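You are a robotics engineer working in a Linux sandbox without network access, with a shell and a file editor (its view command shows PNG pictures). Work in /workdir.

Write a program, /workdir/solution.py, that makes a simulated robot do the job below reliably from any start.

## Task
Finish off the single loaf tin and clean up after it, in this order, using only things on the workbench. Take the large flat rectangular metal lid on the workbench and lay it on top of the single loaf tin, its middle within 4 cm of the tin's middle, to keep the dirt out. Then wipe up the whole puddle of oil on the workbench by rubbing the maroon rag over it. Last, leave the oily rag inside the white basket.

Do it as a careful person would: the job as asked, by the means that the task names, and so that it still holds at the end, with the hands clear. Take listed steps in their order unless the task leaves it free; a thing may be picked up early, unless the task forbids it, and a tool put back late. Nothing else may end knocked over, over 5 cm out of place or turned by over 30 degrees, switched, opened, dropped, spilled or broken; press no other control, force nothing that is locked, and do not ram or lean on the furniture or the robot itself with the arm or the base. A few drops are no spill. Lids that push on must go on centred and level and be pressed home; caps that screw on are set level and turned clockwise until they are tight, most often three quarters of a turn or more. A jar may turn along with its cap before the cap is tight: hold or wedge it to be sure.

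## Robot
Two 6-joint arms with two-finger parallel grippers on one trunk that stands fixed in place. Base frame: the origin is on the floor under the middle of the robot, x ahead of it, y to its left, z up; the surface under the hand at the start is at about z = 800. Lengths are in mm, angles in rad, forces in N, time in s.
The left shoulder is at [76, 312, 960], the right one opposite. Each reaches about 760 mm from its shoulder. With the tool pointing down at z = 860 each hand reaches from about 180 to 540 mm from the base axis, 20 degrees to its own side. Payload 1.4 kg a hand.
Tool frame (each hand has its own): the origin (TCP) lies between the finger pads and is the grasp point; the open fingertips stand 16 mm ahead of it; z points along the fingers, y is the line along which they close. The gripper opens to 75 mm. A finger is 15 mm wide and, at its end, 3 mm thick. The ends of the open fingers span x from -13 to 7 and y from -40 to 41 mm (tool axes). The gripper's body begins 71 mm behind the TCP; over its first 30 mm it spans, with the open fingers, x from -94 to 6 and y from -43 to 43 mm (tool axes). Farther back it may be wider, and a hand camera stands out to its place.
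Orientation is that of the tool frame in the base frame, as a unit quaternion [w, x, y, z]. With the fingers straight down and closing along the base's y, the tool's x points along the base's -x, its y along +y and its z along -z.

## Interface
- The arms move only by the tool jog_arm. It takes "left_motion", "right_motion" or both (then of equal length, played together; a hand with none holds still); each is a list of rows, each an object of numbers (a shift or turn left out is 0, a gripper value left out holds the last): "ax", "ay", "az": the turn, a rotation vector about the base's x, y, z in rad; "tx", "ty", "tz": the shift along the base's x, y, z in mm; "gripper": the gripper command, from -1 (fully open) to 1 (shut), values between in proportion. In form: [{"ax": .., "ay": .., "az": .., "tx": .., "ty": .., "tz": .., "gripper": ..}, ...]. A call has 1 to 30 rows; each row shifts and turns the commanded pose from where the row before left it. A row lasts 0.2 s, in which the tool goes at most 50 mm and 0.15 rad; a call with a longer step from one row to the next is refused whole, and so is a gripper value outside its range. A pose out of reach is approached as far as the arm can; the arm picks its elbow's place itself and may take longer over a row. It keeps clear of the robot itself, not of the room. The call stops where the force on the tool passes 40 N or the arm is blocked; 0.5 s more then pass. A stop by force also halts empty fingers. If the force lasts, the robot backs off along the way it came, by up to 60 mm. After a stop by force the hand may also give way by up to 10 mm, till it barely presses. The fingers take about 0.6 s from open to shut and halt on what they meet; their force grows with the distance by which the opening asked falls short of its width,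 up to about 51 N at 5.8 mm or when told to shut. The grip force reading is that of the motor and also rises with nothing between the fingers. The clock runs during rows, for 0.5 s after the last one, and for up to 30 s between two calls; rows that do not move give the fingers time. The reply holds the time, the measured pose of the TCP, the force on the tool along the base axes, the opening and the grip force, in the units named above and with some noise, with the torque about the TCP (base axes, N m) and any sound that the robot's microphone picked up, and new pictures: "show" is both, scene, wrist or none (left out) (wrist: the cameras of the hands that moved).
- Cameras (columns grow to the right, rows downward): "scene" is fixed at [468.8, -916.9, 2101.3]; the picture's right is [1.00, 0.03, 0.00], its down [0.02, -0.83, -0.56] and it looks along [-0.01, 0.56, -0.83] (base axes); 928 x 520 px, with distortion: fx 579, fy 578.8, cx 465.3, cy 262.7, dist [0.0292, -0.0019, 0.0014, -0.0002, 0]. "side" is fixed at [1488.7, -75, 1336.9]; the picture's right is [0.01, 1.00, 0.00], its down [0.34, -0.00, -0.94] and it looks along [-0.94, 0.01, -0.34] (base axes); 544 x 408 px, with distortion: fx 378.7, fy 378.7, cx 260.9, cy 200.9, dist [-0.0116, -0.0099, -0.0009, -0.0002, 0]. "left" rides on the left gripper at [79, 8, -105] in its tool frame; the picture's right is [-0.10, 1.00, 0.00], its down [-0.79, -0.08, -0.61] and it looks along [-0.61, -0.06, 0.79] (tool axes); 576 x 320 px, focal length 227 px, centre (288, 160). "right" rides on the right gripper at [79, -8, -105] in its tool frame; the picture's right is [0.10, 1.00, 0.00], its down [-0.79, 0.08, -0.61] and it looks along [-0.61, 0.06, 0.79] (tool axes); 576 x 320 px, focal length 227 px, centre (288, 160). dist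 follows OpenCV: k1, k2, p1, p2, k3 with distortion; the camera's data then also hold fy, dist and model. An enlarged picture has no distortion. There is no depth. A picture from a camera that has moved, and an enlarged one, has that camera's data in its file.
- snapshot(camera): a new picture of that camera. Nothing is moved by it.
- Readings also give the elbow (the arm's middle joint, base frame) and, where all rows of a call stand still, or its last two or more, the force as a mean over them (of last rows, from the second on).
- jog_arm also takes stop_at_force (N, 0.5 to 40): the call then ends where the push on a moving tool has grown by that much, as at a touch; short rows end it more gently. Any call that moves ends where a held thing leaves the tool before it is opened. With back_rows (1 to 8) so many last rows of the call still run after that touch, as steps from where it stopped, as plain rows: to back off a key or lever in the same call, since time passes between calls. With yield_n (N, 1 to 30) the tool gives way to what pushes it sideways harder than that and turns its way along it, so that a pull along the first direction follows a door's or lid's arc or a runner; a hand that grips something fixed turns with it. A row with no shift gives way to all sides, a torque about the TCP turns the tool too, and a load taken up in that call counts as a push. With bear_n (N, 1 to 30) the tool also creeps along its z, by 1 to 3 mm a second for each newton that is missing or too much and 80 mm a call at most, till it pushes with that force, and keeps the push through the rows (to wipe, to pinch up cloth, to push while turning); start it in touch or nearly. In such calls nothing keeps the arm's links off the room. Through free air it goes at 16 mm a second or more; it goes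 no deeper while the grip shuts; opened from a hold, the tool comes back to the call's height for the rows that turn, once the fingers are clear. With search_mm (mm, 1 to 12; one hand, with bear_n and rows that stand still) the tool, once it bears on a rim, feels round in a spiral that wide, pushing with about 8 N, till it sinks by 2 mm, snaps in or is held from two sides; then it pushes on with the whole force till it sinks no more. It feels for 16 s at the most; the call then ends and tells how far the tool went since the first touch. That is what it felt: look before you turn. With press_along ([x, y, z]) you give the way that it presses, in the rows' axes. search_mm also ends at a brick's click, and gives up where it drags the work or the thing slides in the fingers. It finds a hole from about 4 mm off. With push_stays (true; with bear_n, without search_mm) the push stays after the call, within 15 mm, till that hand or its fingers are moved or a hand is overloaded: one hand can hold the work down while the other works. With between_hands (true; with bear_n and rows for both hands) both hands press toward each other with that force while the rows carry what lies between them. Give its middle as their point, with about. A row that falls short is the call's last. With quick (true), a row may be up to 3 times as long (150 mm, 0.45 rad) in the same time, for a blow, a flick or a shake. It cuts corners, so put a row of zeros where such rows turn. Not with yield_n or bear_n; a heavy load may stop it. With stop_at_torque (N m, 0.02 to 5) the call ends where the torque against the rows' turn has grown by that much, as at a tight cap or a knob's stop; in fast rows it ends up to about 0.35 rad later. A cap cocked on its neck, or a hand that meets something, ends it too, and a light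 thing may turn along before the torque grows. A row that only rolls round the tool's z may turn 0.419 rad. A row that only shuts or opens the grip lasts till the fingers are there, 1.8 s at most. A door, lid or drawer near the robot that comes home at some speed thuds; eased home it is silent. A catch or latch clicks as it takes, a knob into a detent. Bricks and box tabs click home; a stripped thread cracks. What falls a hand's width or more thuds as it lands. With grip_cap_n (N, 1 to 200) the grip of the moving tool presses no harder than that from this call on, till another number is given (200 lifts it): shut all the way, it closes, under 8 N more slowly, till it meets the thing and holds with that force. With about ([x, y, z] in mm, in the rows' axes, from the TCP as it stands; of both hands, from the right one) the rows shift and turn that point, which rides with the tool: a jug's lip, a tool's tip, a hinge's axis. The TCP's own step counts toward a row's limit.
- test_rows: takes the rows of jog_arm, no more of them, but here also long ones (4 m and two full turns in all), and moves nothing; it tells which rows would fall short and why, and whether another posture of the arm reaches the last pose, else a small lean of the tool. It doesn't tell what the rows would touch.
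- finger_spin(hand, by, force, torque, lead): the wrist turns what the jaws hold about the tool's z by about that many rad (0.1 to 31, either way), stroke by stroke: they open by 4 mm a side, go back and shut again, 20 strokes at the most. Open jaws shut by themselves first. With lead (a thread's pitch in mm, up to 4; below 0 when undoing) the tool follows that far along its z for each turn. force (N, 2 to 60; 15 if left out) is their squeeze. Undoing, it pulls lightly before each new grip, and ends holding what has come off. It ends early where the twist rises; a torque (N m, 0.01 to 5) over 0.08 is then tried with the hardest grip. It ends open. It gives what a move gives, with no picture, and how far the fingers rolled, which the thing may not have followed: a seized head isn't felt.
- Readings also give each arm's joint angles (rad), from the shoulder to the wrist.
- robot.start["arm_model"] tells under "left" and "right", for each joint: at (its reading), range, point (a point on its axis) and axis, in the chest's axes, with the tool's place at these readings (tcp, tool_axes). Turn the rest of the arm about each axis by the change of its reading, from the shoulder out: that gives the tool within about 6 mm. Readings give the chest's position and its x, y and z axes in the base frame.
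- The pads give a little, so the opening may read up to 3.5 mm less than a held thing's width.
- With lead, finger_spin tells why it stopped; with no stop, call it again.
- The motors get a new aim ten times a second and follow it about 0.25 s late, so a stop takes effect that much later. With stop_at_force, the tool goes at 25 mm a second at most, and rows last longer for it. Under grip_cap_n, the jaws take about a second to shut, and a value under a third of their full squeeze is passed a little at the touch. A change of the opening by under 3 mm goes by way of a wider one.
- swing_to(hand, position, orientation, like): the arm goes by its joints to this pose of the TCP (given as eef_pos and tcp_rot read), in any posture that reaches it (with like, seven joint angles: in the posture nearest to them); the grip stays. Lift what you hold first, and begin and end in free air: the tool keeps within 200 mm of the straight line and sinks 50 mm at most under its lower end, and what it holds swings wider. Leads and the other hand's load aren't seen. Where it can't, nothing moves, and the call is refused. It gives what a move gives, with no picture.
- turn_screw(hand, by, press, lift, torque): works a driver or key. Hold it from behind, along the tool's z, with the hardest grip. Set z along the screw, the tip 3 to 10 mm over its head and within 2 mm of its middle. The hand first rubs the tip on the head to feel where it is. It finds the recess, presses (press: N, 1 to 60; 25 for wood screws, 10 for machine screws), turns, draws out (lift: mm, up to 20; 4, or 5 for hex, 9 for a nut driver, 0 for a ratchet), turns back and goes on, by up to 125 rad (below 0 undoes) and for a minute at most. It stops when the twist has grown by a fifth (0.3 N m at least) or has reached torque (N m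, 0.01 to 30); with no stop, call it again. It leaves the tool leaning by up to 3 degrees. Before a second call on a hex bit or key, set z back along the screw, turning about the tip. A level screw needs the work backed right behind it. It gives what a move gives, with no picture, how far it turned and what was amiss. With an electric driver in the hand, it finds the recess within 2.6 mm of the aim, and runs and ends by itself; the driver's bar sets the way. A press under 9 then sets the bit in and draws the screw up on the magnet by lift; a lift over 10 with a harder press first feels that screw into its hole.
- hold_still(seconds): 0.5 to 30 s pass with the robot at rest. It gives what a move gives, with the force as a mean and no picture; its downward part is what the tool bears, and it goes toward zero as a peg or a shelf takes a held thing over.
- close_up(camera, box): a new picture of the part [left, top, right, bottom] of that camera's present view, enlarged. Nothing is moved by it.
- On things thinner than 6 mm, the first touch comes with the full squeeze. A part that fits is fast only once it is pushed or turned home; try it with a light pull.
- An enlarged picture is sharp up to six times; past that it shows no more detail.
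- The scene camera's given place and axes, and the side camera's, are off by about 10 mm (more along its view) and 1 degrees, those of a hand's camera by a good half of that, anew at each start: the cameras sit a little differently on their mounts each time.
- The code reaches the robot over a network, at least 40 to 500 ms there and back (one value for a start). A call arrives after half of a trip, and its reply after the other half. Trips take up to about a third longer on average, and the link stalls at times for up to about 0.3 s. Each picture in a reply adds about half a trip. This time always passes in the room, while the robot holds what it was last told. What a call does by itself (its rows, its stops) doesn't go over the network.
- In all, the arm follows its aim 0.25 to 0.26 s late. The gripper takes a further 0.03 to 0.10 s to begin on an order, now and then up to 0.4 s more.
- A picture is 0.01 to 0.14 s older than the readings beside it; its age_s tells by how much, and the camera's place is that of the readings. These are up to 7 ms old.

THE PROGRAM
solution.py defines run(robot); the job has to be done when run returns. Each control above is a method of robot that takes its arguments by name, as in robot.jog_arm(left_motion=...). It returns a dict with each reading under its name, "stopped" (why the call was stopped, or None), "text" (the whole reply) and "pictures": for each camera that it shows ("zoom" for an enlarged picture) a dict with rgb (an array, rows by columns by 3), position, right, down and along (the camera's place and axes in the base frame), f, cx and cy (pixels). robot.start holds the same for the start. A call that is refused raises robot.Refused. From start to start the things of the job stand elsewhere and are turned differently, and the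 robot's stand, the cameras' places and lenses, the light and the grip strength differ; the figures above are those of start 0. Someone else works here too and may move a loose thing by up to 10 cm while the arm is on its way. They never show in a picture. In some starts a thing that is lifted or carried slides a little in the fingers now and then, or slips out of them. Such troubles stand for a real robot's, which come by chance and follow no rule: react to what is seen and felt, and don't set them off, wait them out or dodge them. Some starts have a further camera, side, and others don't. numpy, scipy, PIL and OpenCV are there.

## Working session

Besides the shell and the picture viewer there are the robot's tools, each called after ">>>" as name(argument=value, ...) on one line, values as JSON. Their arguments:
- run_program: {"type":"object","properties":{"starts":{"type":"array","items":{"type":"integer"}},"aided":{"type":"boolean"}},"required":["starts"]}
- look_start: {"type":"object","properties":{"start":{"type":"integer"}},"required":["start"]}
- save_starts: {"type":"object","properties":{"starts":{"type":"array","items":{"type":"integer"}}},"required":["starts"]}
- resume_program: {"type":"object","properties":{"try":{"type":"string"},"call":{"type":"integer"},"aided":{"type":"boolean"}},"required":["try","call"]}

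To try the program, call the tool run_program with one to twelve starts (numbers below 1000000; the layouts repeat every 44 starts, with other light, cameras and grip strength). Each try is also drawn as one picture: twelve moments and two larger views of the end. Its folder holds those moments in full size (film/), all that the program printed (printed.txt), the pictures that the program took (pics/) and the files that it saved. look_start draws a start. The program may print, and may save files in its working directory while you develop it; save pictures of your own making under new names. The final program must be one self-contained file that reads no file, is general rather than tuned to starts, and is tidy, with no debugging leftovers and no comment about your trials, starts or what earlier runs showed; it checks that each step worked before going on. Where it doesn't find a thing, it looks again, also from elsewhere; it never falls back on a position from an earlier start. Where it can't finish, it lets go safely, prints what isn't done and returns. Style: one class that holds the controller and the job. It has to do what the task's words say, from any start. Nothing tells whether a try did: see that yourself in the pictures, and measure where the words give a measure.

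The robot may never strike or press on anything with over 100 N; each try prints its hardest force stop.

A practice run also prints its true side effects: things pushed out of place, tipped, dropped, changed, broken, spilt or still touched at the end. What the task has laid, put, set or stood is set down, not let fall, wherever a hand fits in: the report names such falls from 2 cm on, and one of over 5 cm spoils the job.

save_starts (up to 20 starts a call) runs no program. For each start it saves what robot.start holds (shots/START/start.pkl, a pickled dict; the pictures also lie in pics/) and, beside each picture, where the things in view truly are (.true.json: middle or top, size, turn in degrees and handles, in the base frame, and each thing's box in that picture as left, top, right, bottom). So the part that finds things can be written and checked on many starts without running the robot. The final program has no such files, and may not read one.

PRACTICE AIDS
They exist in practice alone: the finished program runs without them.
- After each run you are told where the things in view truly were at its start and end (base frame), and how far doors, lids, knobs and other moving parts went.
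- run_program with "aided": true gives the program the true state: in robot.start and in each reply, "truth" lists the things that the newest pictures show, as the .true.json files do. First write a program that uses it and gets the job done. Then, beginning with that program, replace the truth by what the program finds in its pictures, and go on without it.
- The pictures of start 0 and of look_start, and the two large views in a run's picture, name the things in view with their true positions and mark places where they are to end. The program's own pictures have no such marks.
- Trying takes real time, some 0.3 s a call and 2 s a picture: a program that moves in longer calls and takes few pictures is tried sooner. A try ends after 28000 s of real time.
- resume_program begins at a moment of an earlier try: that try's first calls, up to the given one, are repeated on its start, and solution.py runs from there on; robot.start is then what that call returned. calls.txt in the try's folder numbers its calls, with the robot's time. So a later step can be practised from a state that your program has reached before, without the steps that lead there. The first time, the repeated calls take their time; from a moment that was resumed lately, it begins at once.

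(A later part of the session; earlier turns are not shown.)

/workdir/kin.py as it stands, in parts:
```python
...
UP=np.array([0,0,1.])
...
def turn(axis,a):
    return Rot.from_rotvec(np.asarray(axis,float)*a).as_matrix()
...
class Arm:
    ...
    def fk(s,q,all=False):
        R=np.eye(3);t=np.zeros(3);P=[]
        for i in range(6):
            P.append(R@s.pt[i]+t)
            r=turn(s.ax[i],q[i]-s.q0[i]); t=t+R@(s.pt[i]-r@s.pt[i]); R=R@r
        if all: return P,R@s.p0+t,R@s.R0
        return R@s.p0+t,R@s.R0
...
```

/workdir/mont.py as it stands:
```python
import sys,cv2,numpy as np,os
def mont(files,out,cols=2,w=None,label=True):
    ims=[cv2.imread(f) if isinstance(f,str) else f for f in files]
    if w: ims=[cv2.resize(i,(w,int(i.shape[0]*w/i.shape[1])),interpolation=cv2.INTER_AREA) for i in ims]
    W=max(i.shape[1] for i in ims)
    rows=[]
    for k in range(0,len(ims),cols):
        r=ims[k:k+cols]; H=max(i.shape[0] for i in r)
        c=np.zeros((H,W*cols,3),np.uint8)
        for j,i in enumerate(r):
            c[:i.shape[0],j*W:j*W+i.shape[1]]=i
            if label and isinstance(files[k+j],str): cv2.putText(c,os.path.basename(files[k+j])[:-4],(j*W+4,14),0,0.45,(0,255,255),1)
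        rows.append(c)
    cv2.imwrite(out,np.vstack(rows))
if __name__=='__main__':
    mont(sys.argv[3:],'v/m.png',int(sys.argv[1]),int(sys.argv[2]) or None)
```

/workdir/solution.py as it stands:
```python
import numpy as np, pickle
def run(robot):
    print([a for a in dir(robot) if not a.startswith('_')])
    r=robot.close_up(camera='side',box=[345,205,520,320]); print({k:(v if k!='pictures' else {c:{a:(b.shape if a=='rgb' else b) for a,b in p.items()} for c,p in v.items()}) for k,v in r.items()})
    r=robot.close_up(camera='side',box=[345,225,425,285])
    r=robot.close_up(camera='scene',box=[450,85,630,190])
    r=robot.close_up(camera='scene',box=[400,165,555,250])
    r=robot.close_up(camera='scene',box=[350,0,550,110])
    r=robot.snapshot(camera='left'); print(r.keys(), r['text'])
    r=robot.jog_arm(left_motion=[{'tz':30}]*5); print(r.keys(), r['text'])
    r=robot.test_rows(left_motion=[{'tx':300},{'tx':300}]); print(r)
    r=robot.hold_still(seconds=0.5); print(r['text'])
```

```bash
cd /workdir; cat > kin2.py <<'E'
import numpy as np
from kin import *
LIM=np.array([[-2.58,3.02],[-1.536,2.059],[0.24,3.054],[-1.536,1.536],[0.035,3.107],[-2.059,2.059]])
SIDE={'left':1,'right':-1}
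def ik(hand,p,R):
    s=SIDE[hand]
    W=p-166.3*R[:,2]-44.1*R[:,0]-np.array([60,300*s,960.])
    h=np.arctan2(W[1],W[0]); e=np.array([np.cos(h),np.sin(h),0]); n=np.array([-np.sin(h),np.cos(h),0])
    z=R[:,2]
    pitch=np.arctan2(z@e,z[2])%(2*np.pi)
    yaw=np.arcsin(np.clip(z@n,-1,1))
    r=W@e-20-74*np.sin(pitch); v=W[2]-74*np.cos(pitch)
    d=np.hypot(r,v); c=(d*d-264**2-252.2**2)/(2*264*252.2)
    if abs(c)>1: return None
    b=np.arccos(c); q2=np.arctan2(r,v)-np.arctan2(252.2*np.sin(b),264+252.2*c); q3=b+0.240
    x0=np.cos(pitch)*e-np.sin(pitch)*UP
    roll=np.arctan2(np.cross(x0,R[:,0])@z,x0@R[:,0])
    return np.array([-s*h,q2,q3,pitch-q2-q3,np.pi/2-s*yaw,-s*roll])
def margin(q):
    if q is None: return -9
    return min((q-LIM[:,0]).min(),(LIM[:,1]-q).min())
def level(head,sgn):
    z=np.array([np.cos(head),np.sin(head),0]); y=UP*sgn
    return np.column_stack([np.cross(y,z),y,z])
if __name__=='__main__':
    import pickle
    np.set_printoptions(precision=3,suppress=True)
    st=pickle.load(open('shots/0/start.pkl','rb'))
    for h in SIDE:
        a=Arm(st['arm_model'][h],np.array([0,0,960.]))
        q=np.array([.3,.5,1.4,.3,1.0,.7]); print(ik(h,*a.fk(q)))
    import glob,json
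    L=[]
    for f in glob.glob('shots/*/pics/000_scene.true.json'):
        T={t['name']:t for t in json.load(open(f))['things']}
        L.append((np.array(T['large tin lid']['centre']),np.array(T['large loaf tin']['centre'])))
    res=[]
    for g in [(0,-145),(-25,-145),(-40,-140),(-45,-120),(0,145),(-25,145),(-40,140),(-45,125),(-45,0)]:
      for th in range(-100,101,10):
        for sg in (1,-1):
          for rot in (-90,90):
            ms=[]
            for lid,tin in L:
                p=lid+[g[0],g[1],4]; R=level(np.radians(th),sg)
                m1=min(margin(ik('left',p,R)),margin(ik('left',p-60*R[:,2],R)))
                r=turn(UP,np.radians(rot)); p=tin+[0,0,62]+r@[g[0],g[1],0]; R=r@R
                m2=min(margin(ik('left',p,R)),margin(ik('left',p-60*R[:,2],R)))
                ms.append((m1,m2))
            ms=np.array(ms); ok=(ms.min(1)>0.05).sum()
            if ok>=26: print(g,th,sg,rot,ok,len(L),ms.min(0))
E
python3 kin2.py
```

```text
[0.3   0.5   1.4   0.3   2.142 0.7  ]
[0.3   0.501 1.399 0.301 2.141 0.7  ]
```

```bash
cd /workdir; sed -i 's|np.pi/2-s\*yaw|np.pi/2+s*yaw|' kin2.py; cat > k3.py <<'E'
from kin2 import *
np.set_printoptions(precision=2,suppress=True,linewidth=200)
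def rng(p,sg,hand='left'):
    ok=[th for th in range(-180,180,5) if margin(ik(hand,np.array(p,float),level(np.radians(th),sg)))>0.05]
    return (ok[0],ok[-1]) if ok else None
for cx,cy in [(550,366),(650,416),(650,366),(700,366),(700,316),(650,166)]:
    print(cx,cy,[(g,rng([cx+g[0],cy+g[1],889],1),rng([cx+g[0],cy+g[1],889],-1)) for g in [(0,-145),(-40,-130),(-40,130),(-45,0)]])
print()
for cx,cy in [(462,-170),(491,-70),(600,-120),(700,-120),(772,-120),(489,-320)]:
    print(cx,cy,[(g,rng([cx+g[0],cy+g[1],920],1),rng([cx+g[0],cy+g[1],920],-1)) for g in [(-145,0),(-130,40),(-130,-40),(0,45)]])
E
python3 k3.py
```

```text
550 366 [((0, -145), (-75, 55), (-70, 55)), ((-40, -130), (35, 55), (-70, -50)), ((-40, 130), (-40, 85), (-40, 85)), ((-45, 0), (50, 70), (-50, -35))]
650 416 [((0, -145), (-70, 65), (-70, 65)), ((-40, -130), (-65, 65), (-65, 65)), ((-40, 130), (-45, 90), (-40, 90)), ((-45, 0), (-55, 75), (-55, 80))]
650 366 [((0, -145), (-75, 60), (-75, 60)), ((-40, -130), (-70, 60), (-70, 60)), ((-40, 130), (-45, 85), (-45, 85)), ((-45, 0), (-60, 70), (-60, 70))]
700 366 [((0, -145), (-75, 45), (-60, 60)), ((-40, -130), (-75, 60), (-70, 60)), ((-40, 130), (-50, 75), (-40, 85)), ((-45, 0), (-60, 75), (-60, 75))]
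700 316 [((0, -145), (-80, 40), (-60, 55)), ((-40, -130), (-80, 50), (-75, 55)), ((-40, 130), (-55, 75), (-45, 80)), ((-45, 0), (-65, 70), (-65, 70))]
650 166 [((0, -145), (-95, 25), (-75, 45)), ((-40, -130), (-95, 35), (-90, 40)), ((-40, 130), (-65, 65), (-65, 65)), ((-45, 0), (-80, 50), (-80, 50))]

462 -170 [((-145, 0), (-125, 5), (-125, 5)), ((-130, 40), (-120, 5), (-120, 5)), ((-130, -40), (-130, 5), (-130, 5)), ((0, 45), (-115, 20), (-110, 20))]
491 -70 [((-145, 0), (-115, 10), (-115, 10)), ((-130, 40), (-110, 15), (-110, 15)), ((-130, -40), (-120, 10), (-115, 10)), ((0, 45), (-100, 25), (-100, 30))]
600 -120 [((-145, 0), (-115, 20), (-110, 20)), ((-130, 40), (-110, 20), (-110, 25)), ((-130, -40), (-115, 15), (-110, 20)), ((0, 45), (-105, 15), (-85, 35))]
700 -120 [((-145, 0), (-110, 10), (-90, 30)), ((-130, 40), (-105, 20), (-90, 30)), ((-130, -40), (-110, -5), (-80, 25)), ((0, 45), (-80, -15), (-50, 15))]
772 -120 [((-145, 0), (-100, -5), (-70, 25)), ((-130, 40), (-100, 5), (-70, 35)), ((-130, -40), (-85, -20), (-55, 10)), ((0, 45), None, None)]
489 -320 [((-145, 0), (-135, -25), (-105, 5)), ((-130, 40), (-130, -10), (-115, 5)), ((-130, -40), (-120, -40), (-90, -10)), ((0, 45), (-110, -25), (-80, 5))]
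```

```bash
cd /workdir; cat > base.py <<'E'
import numpy as np, cv2, pickle
from scipy.spatial.transform import Rotation as Rot
np.set_printoptions(precision=2,suppress=True,linewidth=200)
UP=np.array([0,0,1.])
def unit(v):
    v=np.asarray(v,float); return v/np.linalg.norm(v)
def turn(axis,a): return Rot.from_rotvec(np.asarray(axis,float)*a).as_matrix()
def rv(R): return Rot.from_matrix(R).as_rotvec()
LIM=np.array([[-2.58,3.02],[-1.536,2.059],[0.24,3.054],[-1.536,1.536],[0.035,3.107],[-2.059,2.059]])
SIDE={'left':1,'right':-1}
def ik(hand,p,R):
    s=SIDE[hand]
    W=p-166.3*R[:,2]-44.1*R[:,0]-np.array([60,300*s,960.])
    h=np.arctan2(W[1],W[0]); e=np.array([np.cos(h),np.sin(h),0]); n=np.array([-np.sin(h),np.cos(h),0])
    z=R[:,2]
    pitch=np.arctan2(z@e,z[2])%(2*np.pi)
    yaw=np.arcsin(np.clip(z@n,-1,1))
    r=W@e-20-74*np.sin(pitch); v=W[2]-74*np.cos(pitch)
    d=np.hypot(r,v); c=(d*d-264**2-252.2**2)/(2*264*252.2)
    if abs(c)>1: return None
    b=np.arccos(c); q2=np.arctan2(r,v)-np.arctan2(252.2*np.sin(b),264+252.2*c); q3=b+0.240
    x0=np.cos(pitch)*e-np.sin(pitch)*UP
    roll=np.arctan2(np.cross(x0,R[:,0])@z,x0@R[:,0])
    return np.array([-s*h,q2,q3,pitch-q2-q3,np.pi/2+s*yaw,-s*roll])
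def fk(hand,q):
    s=SIDE[hand]; h=-s*q[0]
    e=np.array([np.cos(h),np.sin(h),0]); n=np.array([-np.sin(h),np.cos(h),0])
    d=lambda a: np.sin(a)*e+np.cos(a)*UP
    pitch=q[1]+q[2]+q[3]; yaw=s*(q[4]-np.pi/2)
    W=np.array([60,300*s,960.])+20*e+264*d(q[1])+252.2*d(q[1]+q[2]-0.24)+74*d(pitch)
    z=np.cos(yaw)*d(pitch)+np.sin(yaw)*n; x=turn(z,-s*q[5])@d(pitch+np.pi/2)
    return W+166.3*z+44.1*x,np.column_stack([x,np.cross(z,x),z])
def margin(q):
    if q is None: return -9
    return min((q-LIM[:,0]).min(),(LIM[:,1]-q).min())
def level(head,sgn):
    z=np.array([np.cos(head),np.sin(head),0]); y=UP*sgn
    return np.column_stack([np.cross(y,z),y,z])
def proj(c,P):
    d=np.asarray(P,float)-c['position']; z=d@c['along']; x=d@c['right']/z; y=d@c['down']/z
    if 'dist' in c:
        k1,k2,p1,p2,k3=c['dist']; r=x*x+y*y; g=1+k1*r+k2*r*r+k3*r**3
        x,y=x*g+2*p1*x*y+p2*(r+2*x*x),y*g+p1*(r+2*y*y)+2*p2*x*y
    return np.stack([c['cx']+c['f']*x,c['cy']+c.get('fy',c['f'])*y],-1)
class C:
    def __init__(s,robot):
        s.r=robot; s.s=dict(robot.start); s.cams=dict(robot.start['pictures']); s.T={}; s.note(robot.start)
    def note(s,r):
        s.s.update(r)
        for t in r.get('truth',[]): s.T[t['name']]=t
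        if r['stopped']: print('STOPPED',r['stopped'])
        for k in r:
            if 'reach' in k: print(k,r[k])
        return r
    def pose(s,h):
        w=s.s[h+'_tcp_rot']; return np.array(s.s[h+'_eef_pos']),Rot.from_quat(w[1:]+w[:1]).as_matrix()
    def q(s,h): return np.array(s.s[h+'_joint angles'])[[0,1,3,4,5,6]]
    def play(s,h,poses,still=0,gap=None,**kw):
        rows=[]
        for (p0,R0),(p1,R1) in zip(poses,poses[1:]):
            rows.append(dict(zip(('tx','ty','tz','ax','ay','az'),map(float,[*(p1-p0),*rv(R1@R0.T)]))))
        rows+=[{'tx':0.}]*still
        if gap is not None: rows[0]=dict(rows[0],gripper=1-2*gap/75)
        for i in range(0,len(rows),30):
            r=s.note(s.r.jog_arm(**{h+'_motion':rows[i:i+30]},**kw))
            if r['stopped']: break
        return r
    def line(s,h,p,R=None,v=25,w=.1,**kw):
        p0,R0=s.pose(h); R=R0 if R is None else R; p=np.array(p,float); a=rv(R@R0.T)
        n=int(max(np.linalg.norm(p-p0)/v,np.linalg.norm(a)/w))+1
        return s.play(h,[(p0+(p-p0)*t,turn(a,t)@R0) for t in np.linspace(0,1,n+1)],**kw)
    def swing(s,h,p,R,v=35,w=.12,**kw):
        q0=s.q(h); q1=ik(h,np.array(p,float),R); n=1
        while True:
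            P=[fk(h,q0+(q1-q0)*t) for t in np.linspace(0,1,n+1)]
            if all(np.linalg.norm(b[0]-a[0])<v and np.linalg.norm(rv(b[1]@a[1].T))<w for a,b in zip(P,P[1:])): break
            n+=1
        return s.play(h,P,**kw)
    def grip(s,h,gap,n=4,**kw):
        return s.note(s.r.jog_arm(**{h+'_motion':[{'gripper':1-2*gap/75}]*n},**kw))
    def show(s,h,tag,p=None,R=None):
        a,B=s.pose(h)
        print(f"{s.s['t']:.1f}",tag,'p',a,'' if p is None else f'err {a-p} {np.degrees(rv(B@R.T))}','F',s.s[h+'_force'],'M',s.s[h+'_moment'],'gap',s.s[h+'_finger_gap'],s.s[h+'_finger_force'],'q',s.q(h))
    def zoom(s,cam,P,rad):
        c=s.cams[cam]; u=proj(c,P); k=c['f']*rad/((np.array(P)-c['position'])@c['along']); H,W=c['rgb'].shape[:2]
        box=[int(max(0,u[0]-k)),int(max(0,u[1]-k)),int(min(W,u[0]+k)),int(min(H,u[1]+k))]
        return s.note(s.r.close_up(camera=cam,box=box))['pictures']['zoom']
    def snap(s,cam):
        p=s.note(s.r.snapshot(camera=cam))['pictures'][cam]; s.cams[cam]=p; return p
    def lid(s,tag=''):
        t=s.T['large tin lid']; print('   LID',tag,t['centre'],'yaw',t['yaw'],'tilt',t['tilt'],t['foot_top_z'])
E
cat > t1.py <<'E'
def run(robot):
    c=C(robot); h='left'
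    L=np.array(c.T['large tin lid']['centre']); 
    R=level(np.radians(45),-1); g=L+[10,-140,4]
    p,R0=c.pose(h); c.line(h,p+[0,0,100]); c.show(h,'up',p+[0,0,100],R0)
    pre=g-80*R[:,2]
    c.swing(h,pre+[0,0,130],R); c.show(h,'above',pre+[0,0,130],R)
    c.line(h,pre,R,gap=50); c.show(h,'pre',pre,R)
    for i in range(3):
        c.line(h,pre,R); c.show(h,'pre',pre,R)
    c.snap('left'); c.zoom('side',pre,120); c.zoom('scene',pre,150)
    c.line(h,g,R,v=10); c.show(h,'g',g,R)
    c.line(h,g,R,v=10); c.show(h,'g',g,R)
    c.snap('left'); c.zoom('side',g,120); c.lid()
    c.grip(h,0); c.show(h,'shut',g,R); c.zoom('side',g,120);c.lid()
    c.line(h,g+[0,0,70],R,v=8); c.show(h,'lift',g+[0,0,70],R); c.snap('left'); c.zoom('side',L+[0,-50,70],200);c.lid()
    c.note(robot.hold_still(seconds=5)); c.show(h,'hold'); c.zoom('scene',L+[0,-50,70],200); c.lid()
E
cat base.py t1.py > solution.py
```

```text
(no output)
```

>>> run_program(starts=[0], aided=true)

```text
start 0: the program ran to its end; ended at 29 s after 21 calls; force stops 0; side effects: top lid is still touched; picture: runs/004_start0/film.png
truly, at the start (base frame, mm): large tin lid middle [650.0, 366.0, 885.0], turned 0.0 degrees; large loaf tin middle [597.0, -101.0, 855.0], turned 89.0 degrees; maroon rag middle [713.0, 100.0, 808.0], its own corners [[589.0, 197.0, 800.0], [606.0, -28.0, 803.0], [818.0, 52.0, 800.0], [824.0, 214.0, 802.0]], 77% lying open; white basket middle [475.0, -409.0, 850.0], turned -96.0 degrees; 21 cm round tin middle [650.0, 370.0, 840.0], turned -90.0 degrees; striped drying cloth middle [450.0, 951.0, 801.0], its own corners [[330.0, 1083.0, 801.0], [316.0, 835.0, 803.0], [570.0, 821.0, 801.0], [581.0, 1070.0, 803.0]], 97% lying open
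truly, at the end (base frame, mm): large tin lid middle [648.0, 369.0, 947.0], turned 0.0 degrees; large loaf tin middle [597.0, -101.0, 855.0], turned 89.0 degrees; maroon rag middle [713.0, 100.0, 808.0], its own corners [[589.0, 197.0, 800.0], [606.0, -28.0, 803.0], [818.0, 52.0, 800.0], [824.0, 214.0, 802.0]], 77% lying open; white basket middle [475.0, -409.0, 850.0], turned -96.0 degrees; 21 cm round tin middle [650.0, 370.0, 840.0], turned -90.0 degrees; sponge middle [930.0, 90.0, 816.0]; spray bottle trigger middle [998.0, 218.0, 1025.0], turned to -0.0 degrees (shut 0.0, open 20.0); spray bottle middle [1030.0, 200.0, 935.0], turned -30.0 degrees
truly, parts that move: spray bottle trigger turns from 0 (shut) to 20 (open) degrees: -0 at the start, -0 to -0 on the way, -0 at the end
1.6 up p [319.9 541.  990.3] err [-0.4 -1.5 -4. ] [-0.35  0.57  0.12] F [0.9, -1.4, -2.7] M [0.02, -0.03, 0.03] gap 75.0 0.0 q [-0.67  0.47  1.2   1.47  1.58 -0.66]
9.6 above p [ 603.2  172.1 1028. ] err [-0.23  2.67  9.  ] [-0.37  0.16  0.61] F [-4.7, 3.7, 1.9] M [0.04, -0.02, -0.06] gap 75.0 0.1 q [ 0.5   0.61  1.82 -0.83  2.87  1.6 ]
11.5 pre p [603.4 170.1 887.3] err [-0.03  0.67 -1.7 ] [-0.09  0.21  0.28] F [-3.8, 3.1, 4.1] M [-0.03, 0.06, 0.02] gap 49.9 0.1 q [ 0.5   1.    1.82 -1.24  2.86  1.58]
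12.3 pre p [603.4 169.1 887.7] err [-0.03 -0.33 -1.3 ] [-0.09  0.21  0.28] F [-2.8, 1.9, 2.0] M [-0.03, 0.04, -0.02] gap 49.9 0.1 q [ 0.5   1.    1.82 -1.24  2.86  1.58]
13.2 pre p [603.1 169.3 889.3] err [-0.33 -0.13  0.3 ] [ 0.25 -0.45 -0.05] F [-1.0, 1.4, 1.3] M [0.01, 0.03, 0.07] gap 49.9 0.1 q [ 0.5   1.01  1.82 -1.29  2.86  1.54]
14.0 pre p [603.5 168.9 886.4] err [ 0.07 -0.53 -2.6 ] [ 0.39  0.1  -0.15] F [-0.7, 0.0, -0.4] M [-0.01, 0.04, 0.06] gap 49.9 0.0 q [ 0.5   1.01  1.82 -1.27  2.85  1.55]
17.1 g p [658.9 223.8 894.1] err [-1.1 -2.2  5.1] [ 0.04 -0.11 -0.33] F [-3.1, 0.6, 3.0] M [0.07, 0.04, 0.07] gap 49.9 0.1 q [ 0.35  1.04  1.67 -1.15  2.7   1.57]
17.9 g p [661.3 224.6 888.6] err [ 1.3 -1.4 -0.4] [-0.45  0.19 -0.08] F [-3.5, 0.8, 2.2] M [0.0, 0.04, -0.02] gap 49.9 0.1 q [ 0.34  1.06  1.66 -1.13  2.7   1.59]
   LID  [650.0, 366.0, 885.0] yaw 0.0 tilt 0 [880.0, 890.0]
20.2 shut p [661.2 224.4 887.7] err [ 1.2 -1.6 -1.3] [-0.44  0.01 -0.26] F [-2.7, 1.2, 1.8] M [-0.16, -0.05, 0.0] gap 5.3 50.6 q [ 0.34  1.06  1.66 -1.14  2.69  1.59]
   LID  [650.0, 366.0, 892.0] yaw 0.0 tilt 4 [880.0, 903.0]
22.9 lift p [660.7 226.8 941.9] err [  0.7   0.8 -17.1] [0.23 1.4  0.21] F [3.8, -1.4, -4.1] M [-0.19, -0.11, -0.04] gap 5.3 50.7 q [ 0.34  0.9   1.69 -0.99  2.7   1.58]
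   LID  [648.0, 369.0, 947.0] yaw 0.0 tilt 5 [936.0, 959.0]
28.9 hold p [660.6 227.  941.9]  F [4.3, -0.9, -3.2] M [-0.22, -0.01, -0.01] gap 5.3 51.3 q [ 0.34  0.9   1.7  -0.98  2.7   1.58]
   LID  [648.0, 369.0, 947.0] yaw 0.0 tilt 5 [936.0, 959.0]
```

```bash
cd /workdir; python3 mont.py 3 576 $(ls runs/004_start0/pics/*.png | grep -v /000)
```

```text
(no output)
```

View /workdir/v/m.png

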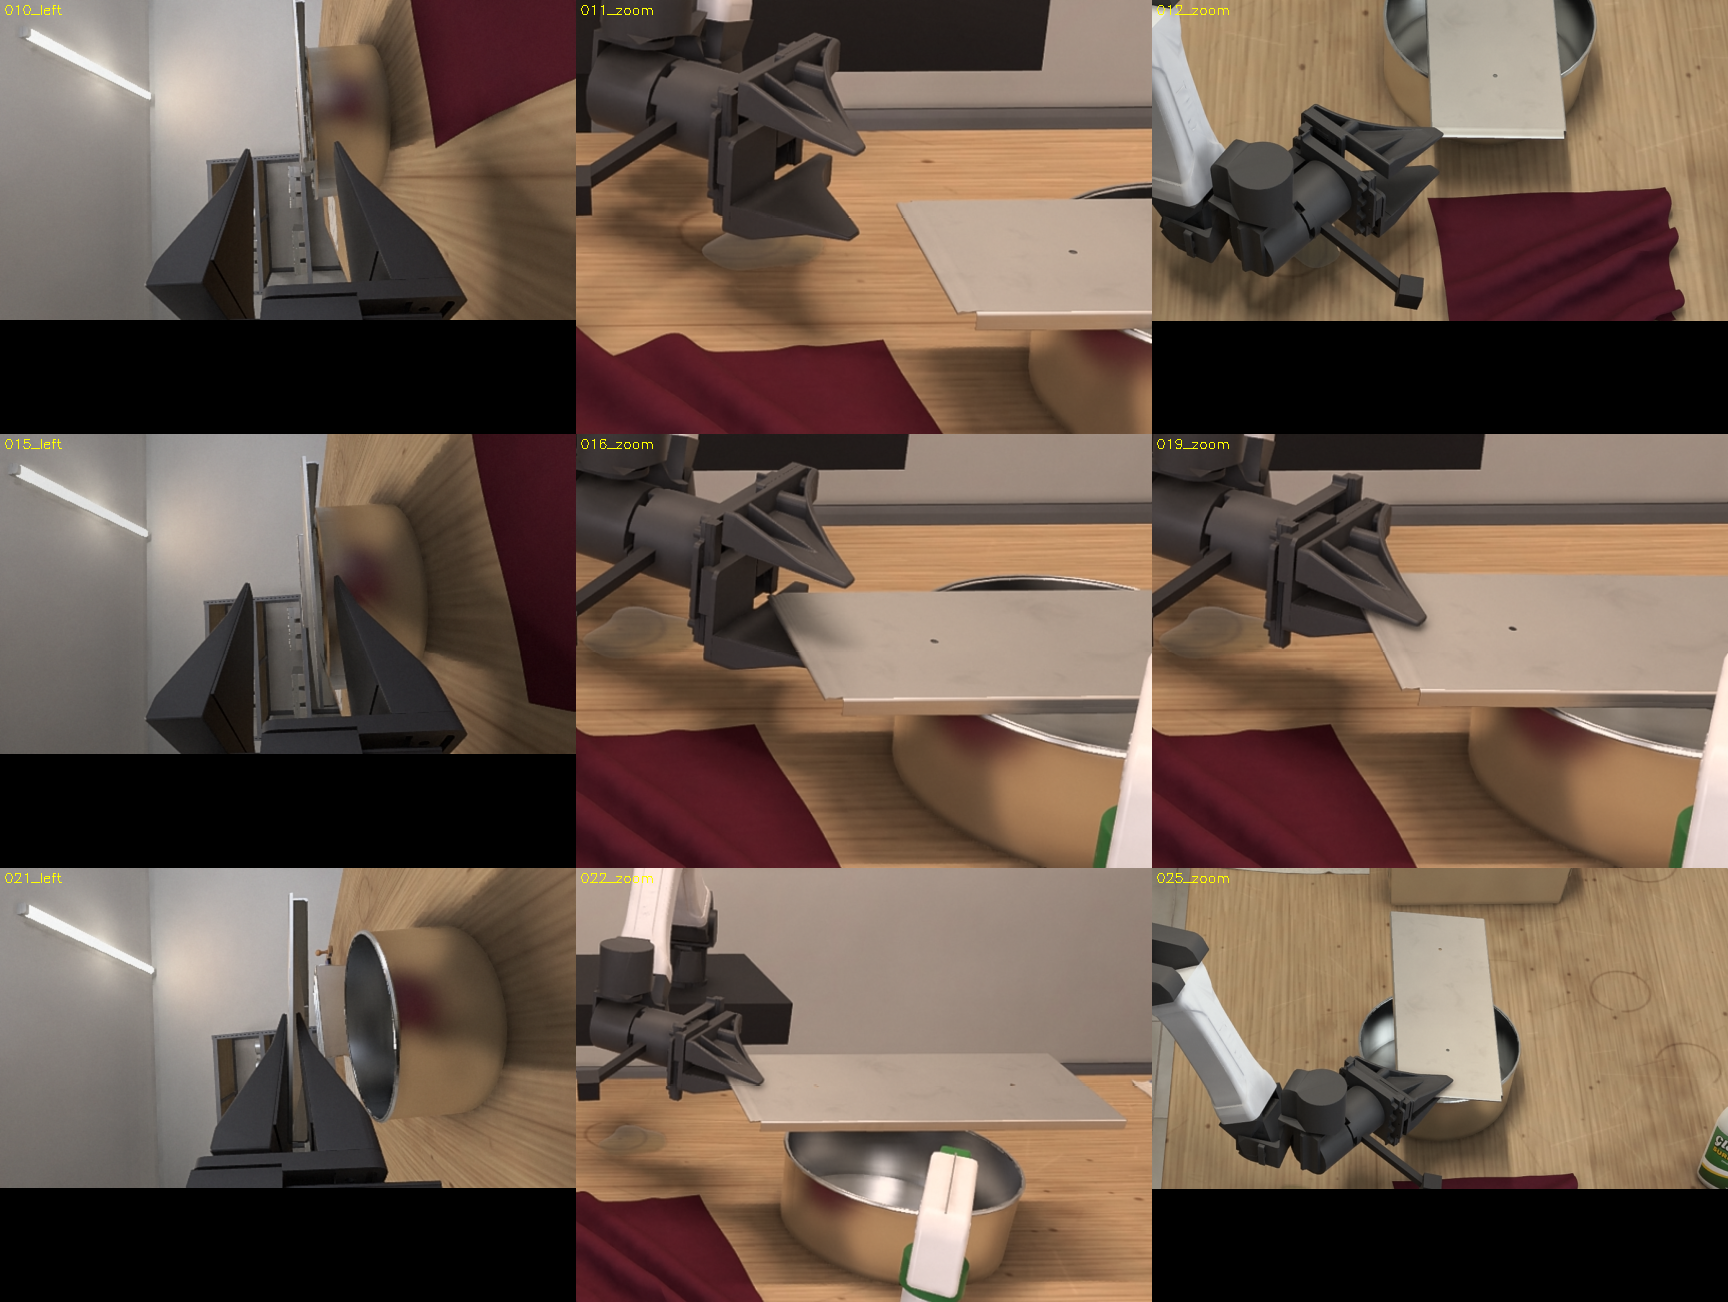

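```bash
cd /workdir; cat > t2.py <<'E'
def run(robot):
    c=C(robot); h='left'; c.snap('scene'); c.snap('side')
    T=np.array(c.T['large loaf tin']['centre']); ty=np.radians(c.T['large loaf tin']['yaw']-180)
    def goal(dz,back):
        L=np.array(c.T['large tin lid']['centre']); ly=np.radians(c.T['large tin lid']['yaw'])
        p,R=c.pose(h); r=turn(UP,ty-ly)
        return T+[-back,0,60+dz]+r@(p-L),r@R
    p,R=c.pose(h); c.line(h,p+[0,0,30],turn([0,1,0],np.radians(-5))@R); c.show(h,'lev'); c.snap('scene'); c.lid()
    p,R=goal(45,45); c.line(h,p,R,v=20,w=.07); c.show(h,'over',p,R); c.snap('scene'); c.lid(); c.snap('left')
    p,R=goal(20,45); c.line(h,p,R,v=10,w=.07); c.show(h,'over',p,R); c.snap('scene'); c.lid(); c.snap('left')
    p,R=goal(15,45); c.line(h,p,R,v=10,w=.07); c.show(h,'over',p,R); c.snap('scene'); c.lid()
    for i in range(8):
        c.note(robot.jog_arm(left_motion=[{'tz':-4},{'tz':0},{'tz':0}])); c.show(h,'down',p,R); c.lid()
    c.zoom('side',T,150); c.snap('left')
    c.grip(h,30); c.show(h,'open',p,R); c.zoom('side',T,150); c.lid(); c.snap('left')
    p,R=c.pose(h); c.line(h,p-80*R[:,2],R,v=10); c.show(h,'out'); c.zoom('scene',T,250); c.lid()
    c.grip(h,0)
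    L=np.array(c.T['large tin lid']['centre']); R=level(np.radians(-20),-1)
    p=L+[-168-40,0,0]; c.line(h,p,R); c.show(h,'prepush',p,R); c.snap('left')
    p=T+[-168-16,0,60]; c.line(h,p,R,v=5); c.show(h,'push',p,R); c.zoom('scene',T,250); c.lid()
    c.line(h,p+[-40,0,0],R)
E
cat base.py t2.py > solution.py
```

```text
(no output)
```

>>> resume_program(try="004_start0", call=21, aided=true)

```text
start 0: the program ran to its end; ended at 58 s after 33 calls; force stops 0; side effects: top lid is still touched; picture: runs/005_start0/film.png
truly, at the start (base frame, mm): large tin lid middle [650.0, 366.0, 885.0], turned 0.0 degrees; large loaf tin middle [597.0, -101.0, 855.0], turned 89.0 degrees; maroon rag middle [713.0, 100.0, 808.0], its own corners [[589.0, 197.0, 800.0], [606.0, -28.0, 803.0], [818.0, 52.0, 800.0], [824.0, 214.0, 802.0]], 77% lying open; white basket middle [475.0, -409.0, 850.0], turned -96.0 degrees; 21 cm round tin middle [650.0, 370.0, 840.0], turned -90.0 degrees; striped drying cloth middle [450.0, 951.0, 801.0], its own corners [[330.0, 1083.0, 801.0], [316.0, 835.0, 803.0], [570.0, 821.0, 801.0], [581.0, 1070.0, 803.0]], 97% lying open
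truly, at the end (base frame, mm): large tin lid middle [498.0, -46.0, 923.0], turned -64.0 degrees; large loaf tin middle [597.0, -99.0, 855.0], turned 90.0 degrees; maroon rag middle [713.0, 100.0, 808.0], its own corners [[589.0, 197.0, 800.0], [606.0, -28.0, 803.0], [818.0, 52.0, 800.0], [824.0, 214.0, 802.0]], 77% lying open; white basket middle [475.0, -409.0, 850.0], turned -96.0 degrees
truly, parts that move: spray bottle trigger turns from 0 (shut) to 20 (open) degrees: -0 at the start, -0 to -0 on the way, -0 at the end
w 1 (row 1: joint 4 at its end (1 is at the shoulder); short by 6.0 mm and 0.017 rad)
44.0 down p [414.6 -79.5 911.1] err [ 0.4 -1.  -4.5] [ 0.76  0.91 -0.29] F [-1.1, -0.2, 1.2] M [0.02, 0.18, 0.01] gap 5.3 50.8 q [ 0.7   0.77  2.3  -1.49  1.45  1.63]
   LID  [553.0, -103.0, 922.0] yaw -92.0 tilt 3 [912.0, 932.0]
45.3 down p [414.1 -79.4 907.1] err [-0.1 -0.9 -8.5] [ 1.08  1.21 -0.34] F [-1.8, 2.0, 1.6] M [0.05, 0.15, -0.02] gap 5.3 50.6 q [ 0.7   0.78  2.3  -1.49  1.45  1.63]
   LID  [552.0, -102.0, 917.0] yaw -92.0 tilt 3 [908.0, 927.0]
46.5 down p [415.1 -80.3 904.9] err [  0.9  -1.8 -10.7] [ 1.    1.18 -0.31] F [-0.6, 0.1, 0.3] M [0.02, 0.09, -0.02] gap 5.3 50.7 q [ 0.7   0.79  2.29 -1.5   1.46  1.63]
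   LID  [553.0, -103.0, 916.0] yaw -92.0 tilt 3 [906.0, 925.0]
left hand out of reach, approached as far as the arm can row 1 (row 1: joint 4 at its end (1 is at the shoulder); short by 6.0 mm and 0.017 rad)
47.4 down p [415.1 -80.3 904.9] err [  0.9  -1.8 -10.7] [ 1.    1.18 -0.31] F [-1.0, 0.6, 0.7] M [0.05, 0.14, 0.02] gap 5.3 50.2 q [ 0.7   0.79  2.29 -1.5   1.46  1.63]
   LID  [553.0, -103.0, 916.0] yaw -92.0 tilt 3 [906.0, 925.0]
48.6 down p [416.  -80.9 904.4] err [  1.8  -2.4 -11.2] [ 1.    1.18 -0.31] F [-2.6, 1.4, 3.4] M [0.04, 0.23, 0.03] gap 5.3 50.9 q [ 0.7   0.79  2.29 -1.5   1.46  1.63]
   LID  [554.0, -104.0, 915.0] yaw -92.0 tilt 3 [906.0, 925.0]
50.8 open p [416.3 -81.3 904.6] err [  2.1  -2.8 -11. ] [ 0.96  1.08 -0.26] F [-1.0, 1.0, 2.8] M [0.21, 0.21, 0.0] gap 30.1 0.0 q [ 0.7   0.79  2.28 -1.5   1.46  1.63]
   LID  [555.0, -100.0, 911.0] yaw -91.0 tilt 2 [901.0, 920.0]
left hand out of reach, approached as far as the arm can row 1 (row 1: joint 4 at its end (1 is at the shoulder); short by 10.0 mm and 0.0 rad)
52.1 out p [416.4 -81.2 904.7]  F [-0.2, 0.7, 2.5] M [0.18, 0.21, 0.03] gap 30.1 0.0 q [ 0.7   0.79  2.28 -1.5   1.45  1.63]
   LID  [555.0, -100.0, 911.0] yaw -91.0 tilt 2 [901.0, 920.0]
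left hand out of reach, approached as far as the arm can row 2 (row 2: joint 4 at its end (1 is at the shoulder); short by 16.0 mm and 0.087 rad)
55.2 prepush p [402.  -89.6 905.4] err [ 56.   10.4 -10.6] [ -1.41   2.3  -22.89] F [2.1, -2.3, 0.3] M [0.22, 0.22, -0.14] gap 4.8 51.2 q [ 0.77  0.77  2.33 -1.5   1.59  1.61]
57.0 push p [414.6 -94.9 919.9] err [1.6 6.1 4.9] [ 0.   -0.99  1.07] F [-2.2, 2.2, 1.7] M [-0.14, 0.15, -0.02] gap 4.8 50.3 q [ 0.95  0.76  2.25 -1.46  2.2   1.55]
   LID  [537.0, -35.0, 936.0] yaw -63.0 tilt 4 [920.0, 952.0]
```

```bash
cd /workdir; cat > k4.py <<'E'
from base import *
def rng(p,sg,off=0,hand='left'):
    return ''.join('#' if (m:=margin(ik(hand,np.array(p,float),level(np.radians(th+off),sg))))>0.08 else '+' if m>0 else '.' for th in range(-90,91,5))
print(' '*32+''.join(f'{t:<6d}' for t in range(-90,91,30)))
G=[(0,-145),(-45,-140),(-45,0),(-45,140)]
for g in G:
  for cx,cy in [(550,366),(600,366),(650,416),(650,366),(700,366),(700,316),(650,166)]:
    print(f'pick  {str(g):12s} {cx} {cy:5d}   ',rng([cx+g[0],cy+g[1],887],1),' ',rng([cx+g[0],cy+g[1],887],-1))
  for cx,cy in [(462,-170),(491,-70),(492,-120),(547,-120),(600,-120),(700,-120),(772,-120),(489,-320)]:
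    p=[cx+g[1],cy-g[0],915]
    print(f'place {str(g):12s} {cx} {cy:5d}   ',rng(p,1,-90),' ',rng(p,-1,-90))
  print()
E
python3 k4.py; python3 mont.py 3 576 $(ls runs/005_start0/pics/*.png | grep -v -e /000 -e scene -e side)
```

```text
                                -90   -60   -30   0     30    60    90    
pick  (0, -145)    550   366    ...+#++.............++#######+.......   ...+#######++.............++##.......
pick  (0, -145)    600   366    ...+######++++++++############+......   ...+############++++++++######+......
pick  (0, -145)    650   416    ....###########################+.....   ....+##########################+.....
pick  (0, -145)    650   366    ...###########################+......   ...+###########################......
pick  (0, -145)    700   366    ..+#########################.........   ......#########################+.....
pick  (0, -145)    700   316    ..#########################..........   ......########################+......
pick  (0, -145)    650   166    ########################.............   ...########################+.........
place (0, -145)    462  -170    ..........+##########################   ..........+##########################
place (0, -145)    491   -70    .............#++..............++#####   .............+######++..............+
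place (0, -145)    492  -120    ............#####+++++.+++++#########   ............+##########++++..+++++###
place (0, -145)    547  -120    ............+########################   ............+########################
place (0, -145)    600  -120    .............+#######################   .............+#######################
place (0, -145)    700  -120    ..............+######################   ..................###################
place (0, -145)    772  -120    ................####################.   ......................###############
place (0, -145)    489  -320    .........#######################.....   ...............######################

pick  (-45, -140)  550   366    ...+....................+####+.......   ...+####++...........................
pick  (-45, -140)  600   366    ...+##++............++########.......   ...+#######+++............++##+......
pick  (-45, -140)  650   416    ....+######++++++++############+.....   ....+############++++++++######+.....
pick  (-45, -140)  650   366    ...+#######++++++#############+......   ...+############+++++++#######+......
pick  (-45, -140)  700   366    ...###########################+......   ...+###########################......
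pick  (-45, -140)  700   316    ..+##########################........   ...###########################+......
pick  (-45, -140)  650   166    ##########################...........   ###########################+.........
place (-45, -140)  462  -170    ...........+####+++......+++#########   ...........+##########+++......+++###
place (-45, -140)  491   -70    ..............+..................++##   ..............+####++................
place (-45, -140)  492  -120    .............##++............++######   .............+#######++............++
place (-45, -140)  547  -120    .............+#####++++++++++########   .............+###########++++++++++##
place (-45, -140)  600  -120    ..............+######################   ..............+######################
place (-45, -140)  700  -120    ...............######################   .................####################
place (-45, -140)  772  -120    ...............+#####################   .....................################
place (-45, -140)  489  -320    .........+#########################..   .............########################

pick  (-45, 0)     550   366    ...........................++###+....   .......+###++........................
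pick  (-45, 0)     600   366    ......+##++............++########+...   ......+########++............++##+...
pick  (-45, 0)     650   416    .......+########++++##############+..   .......+##############++++########+..
pick  (-45, 0)     650   366    ......+######+++++++#############+...   ......+############+++++++#######+...
pick  (-45, 0)     700   366    .....+###########################+...   ......###########################+...
pick  (-45, 0)     700   316    ....+###########################+....   .....###########################+....
pick  (-45, 0)     650   166    ..###########################+.......   ..+##########################+.......
place (-45, 0)     462  -170    .............+#######################   .............+#######################
place (-45, 0)     491   -70    ...............+#####################   ...............+#####################
place (-45, 0)     492  -120    ..............+######################   ..............+######################
place (-45, 0)     547  -120    ..............+######################   ................#####################
place (-45, 0)     600  -120    ...............+#####################   ...................##################
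place (-45, 0)     700  -120    .....................#############...   ..........................###########
place (-45, 0)     772  -120    .....................................   .....................................
place (-45, 0)     489  -320    ..............##################.....   ....................#################

pick  (-45, 140)   550   366    ..........+++...............++######+   ..........+######++...............+#+
pick  (-45, 140)   600   366    .........+#####++++..++++###########+   .........+###########++++..++++#####+
pick  (-45, 140)   650   416    .........+###########################   ..........###########################
pick  (-45, 140)   650   366    ........+###########################+   ........+###########################+
pick  (-45, 140)   700   366    ........+#########################...   ...........#########################+
pick  (-45, 140)   700   316    .......+##########################...   .........##########################+.
pick  (-45, 140)   650   166    .....#######++++++++############+....   .....+###########+++++++++######+....
place (-45, 140)   462  -170    ...............######################   .....................################
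place (-45, 140)   491   -70    ................+####################   ....................#################
place (-45, 140)   492  -120    ...............+#####################   .....................################
place (-45, 140)   547  -120    ...................################..   .........................############
place (-45, 140)   600  -120    ..........................####.......   ................................####.
place (-45, 140)   700  -120    .....................................   .....................................
place (-45, 140)   772  -120    .....................................   .....................................
place (-45, 140)   489  -320    .....................................   .....................................
```

View /workdir/v/m.png

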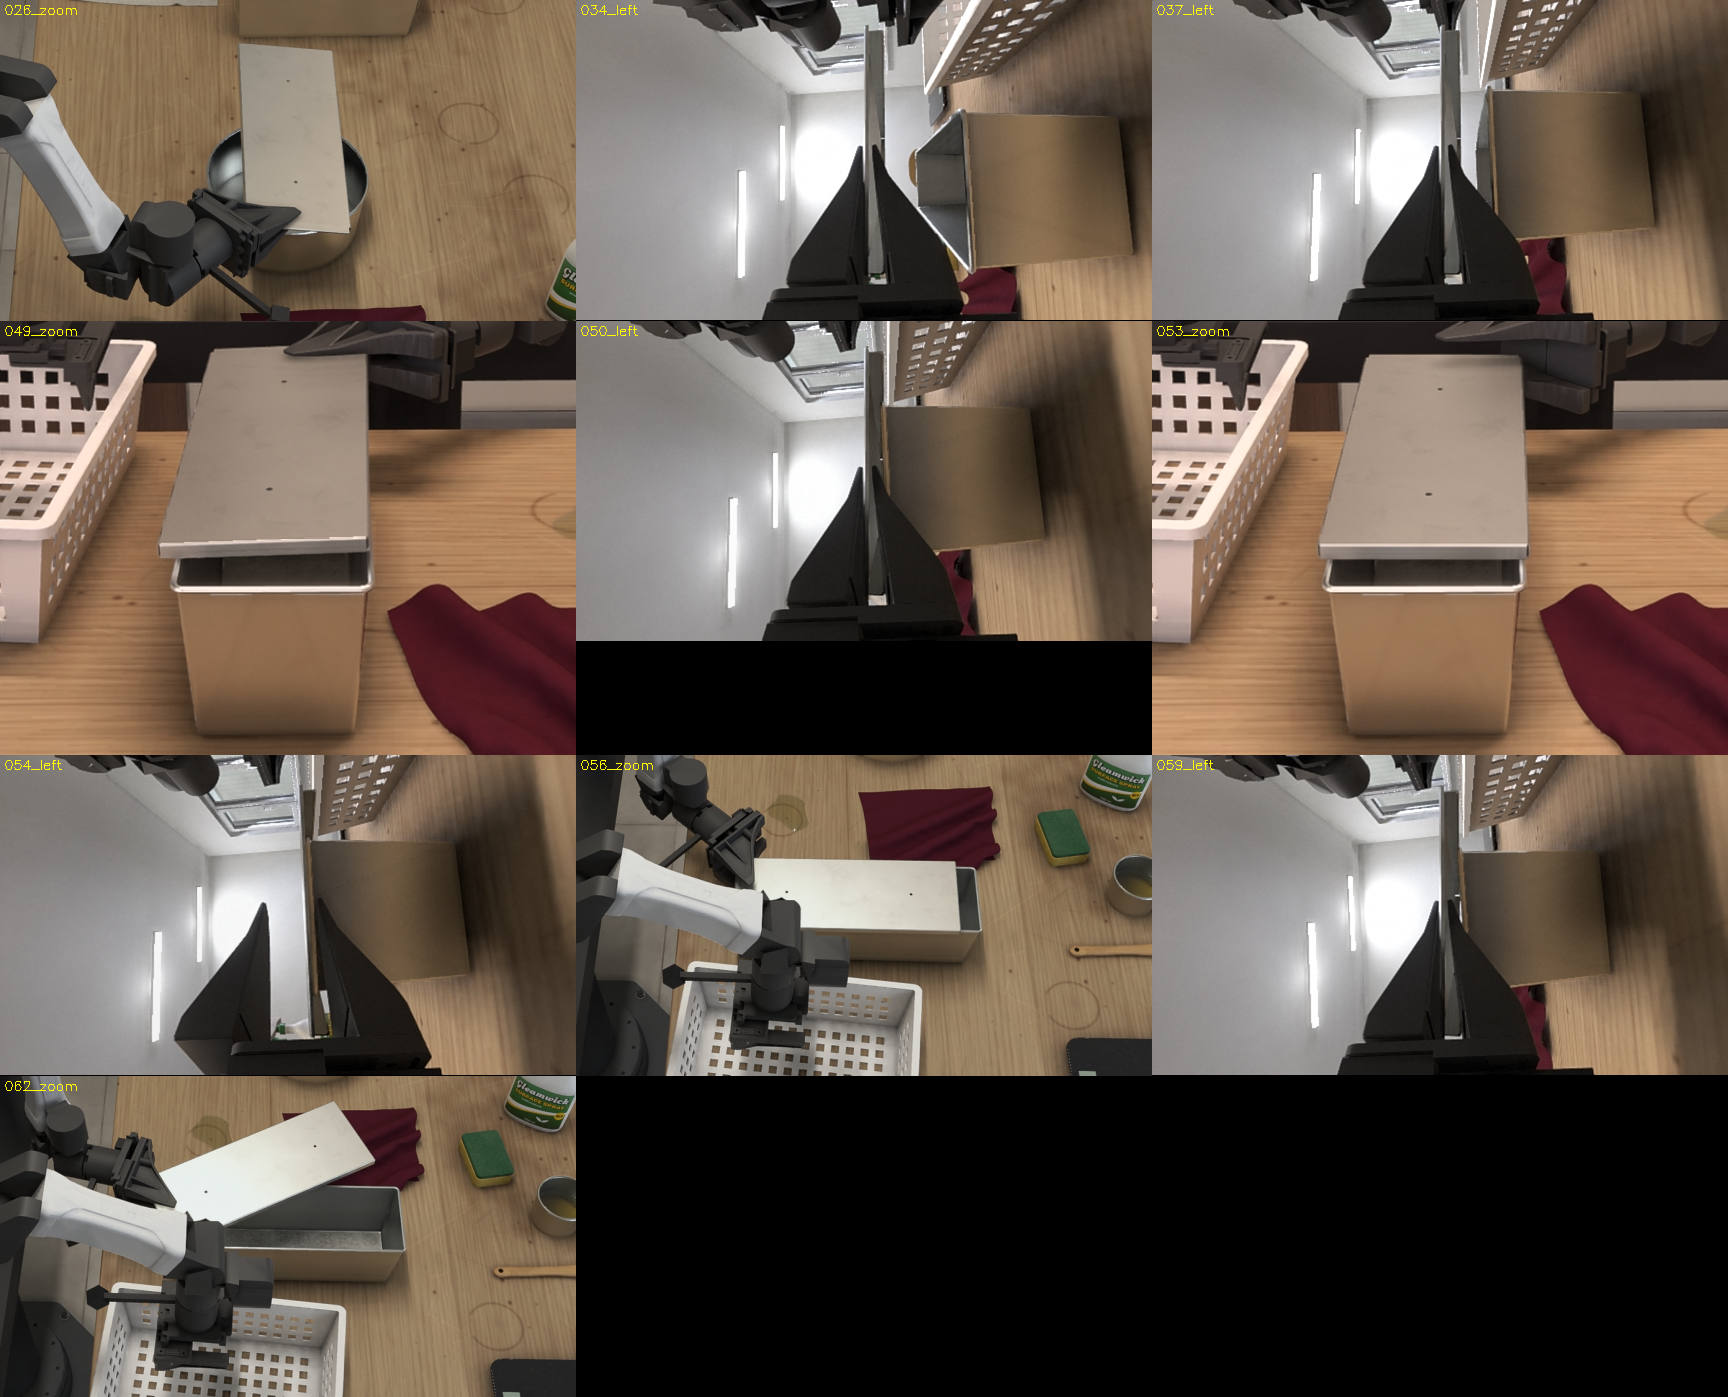

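```bash
cd /workdir; cat >> base.py <<'E'
def down(hand,p,tilt,roll=0):
    h=np.arctan2(p[1]-300*SIDE[hand],p[0]-60)
    return turn(UP,h)@turn([0,1,0],np.pi-tilt)@turn(UP,roll)
def unproj(c,uv,z):
    K=np.array([[c['f'],0,c['cx']],[0,c.get('fy',c['f']),c['cy']],[0,0,1]])
    x,y=cv2.undistortPoints(np.array([[uv]],float),K,np.array(c.get('dist',np.zeros(5)),float))[0,0]
    d=c['along']+x*c['right']+y*c['down']; return c['position']+d*(z-c['position'][2])/d[2]
E
cat > t3.py <<'E'
def run(robot):
    c=C(robot); h='left'
    def rag():
        t=c.T['maroon rag']; print('   RAG',t['centre'],t['top_z'],t['own_corners'],t['lies_open'])
    P=unproj(c.cams['scene'],(477,205),800); print(P)
    c.zoom('scene',P,120)
    p,R0=c.pose(h); c.line(h,p+[0,0,100])
    g=np.array([640,110,816.]); R=down(h,g,np.radians(30))
    c.swing(h,g+[-50,0,150],R,gap=55); c.line(h,g+[0,0,30],R); c.show(h,'pre',g,R); c.snap('left')
    c.line(h,g+[0,0,-15],R,v=5,stop_at_force=8); c.show(h,'touch',g,R)
    c.note(robot.jog_arm(left_motion=[{'tx':0}]*3+[{'gripper':1}]*6,bear_n=4,press_along=[0,0,-1])); c.show(h,'pinch',g,R); c.snap('left')
    c.line(h,g+[0,0,40],R); c.show(h,'lift',g,R); c.snap('left'); c.zoom('side',g,160); rag()
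    g=P+[0,0,250]; R=down(h,g,np.radians(20))
    c.line(h,c.pose(h)[0]+[-30,0,200],R); c.line(h,g,R); c.show(h,'air',g,R); c.zoom('side',g-[0,0,100],200); rag()
    R=down(h,g,0); c.line(h,P+[-40,0,50],R); c.zoom('scene',P,120)
    c.line(h,P+[-40,0,0],R,v=5,stop_at_force=8); c.show(h,'touch',P,R); c.snap('left')
    c.note(robot.jog_arm(left_motion=[{'tx':0}]*2+[{'tx':10}]*8,bear_n=5)); c.show(h,'stroke',P,R); c.zoom('side',P,160)
    c.line(h,P+[30,0,270],down(h,g,.5)); c.line(h,P+[-100,200,270],down(h,P+[-100,200,270],.5)); c.show(h,'away'); c.zoom('scene',P,120); rag()
E
cat base.py t3.py > solution.py
```

```text
(no output)
```

>>> run_program(starts=[0], aided=true)

```text
start 0: the program crashed; ended at 2 s after 2 calls; force stops 0; side effects: none; picture: runs/006_start0/film.png
truly, at the start (base frame, mm): large tin lid middle [650.0, 366.0, 885.0], turned 0.0 degrees; large loaf tin middle [597.0, -101.0, 855.0], turned 89.0 degrees; maroon rag middle [713.0, 100.0, 808.0], its own corners [[589.0, 197.0, 800.0], [606.0, -28.0, 803.0], [818.0, 52.0, 800.0], [824.0, 214.0, 802.0]], 77% lying open; white basket middle [475.0, -409.0, 850.0], turned -96.0 degrees; 21 cm round tin middle [650.0, 370.0, 840.0], turned -90.0 degrees; striped drying cloth middle [450.0, 951.0, 801.0], its own corners [[330.0, 1083.0, 801.0], [316.0, 835.0, 803.0], [570.0, 821.0, 801.0], [581.0, 1070.0, 803.0]], 97% lying open
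truly, at the end (base frame, mm): large tin lid middle [650.0, 366.0, 885.0], turned 0.0 degrees; large loaf tin middle [597.0, -101.0, 855.0], turned 89.0 degrees; maroon rag middle [713.0, 100.0, 808.0], its own corners [[589.0, 197.0, 800.0], [606.0, -28.0, 803.0], [818.0, 52.0, 800.0], [824.0, 214.0, 802.0]], 77% lying open; white basket middle [475.0, -409.0, 850.0], turned -96.0 degrees; 21 cm round tin middle [650.0, 370.0, 840.0], turned -90.0 degrees
[474.55 153.7  800.  ]
Traceback (most recent call last):
  File "solution.py", line 107, in run
    c.swing(h,g+[-50,0,150],R,gap=55); c.line(h,g+[0,0,30],R); c.show(h,'pre',g,R); c.snap('left')
    ~~~~~~~^^^^^^^^^^^^^^^^^^^^^^^^^^
  File "solution.py", line 75, in swing
    P=[fk(h,q0+(q1-q0)*t) for t in np.linspace(0,1,n+1)]
                ~~^~~
TypeError: unsupported operand type(s) for -: 'NoneType' and 'float'
```

```bash
cd /workdir; python3 mont.py 4 460 $(ls runs/006_start0/pics/*.png | grep -v -e /000 -e scene -e side)
```

```text
(no output)
```

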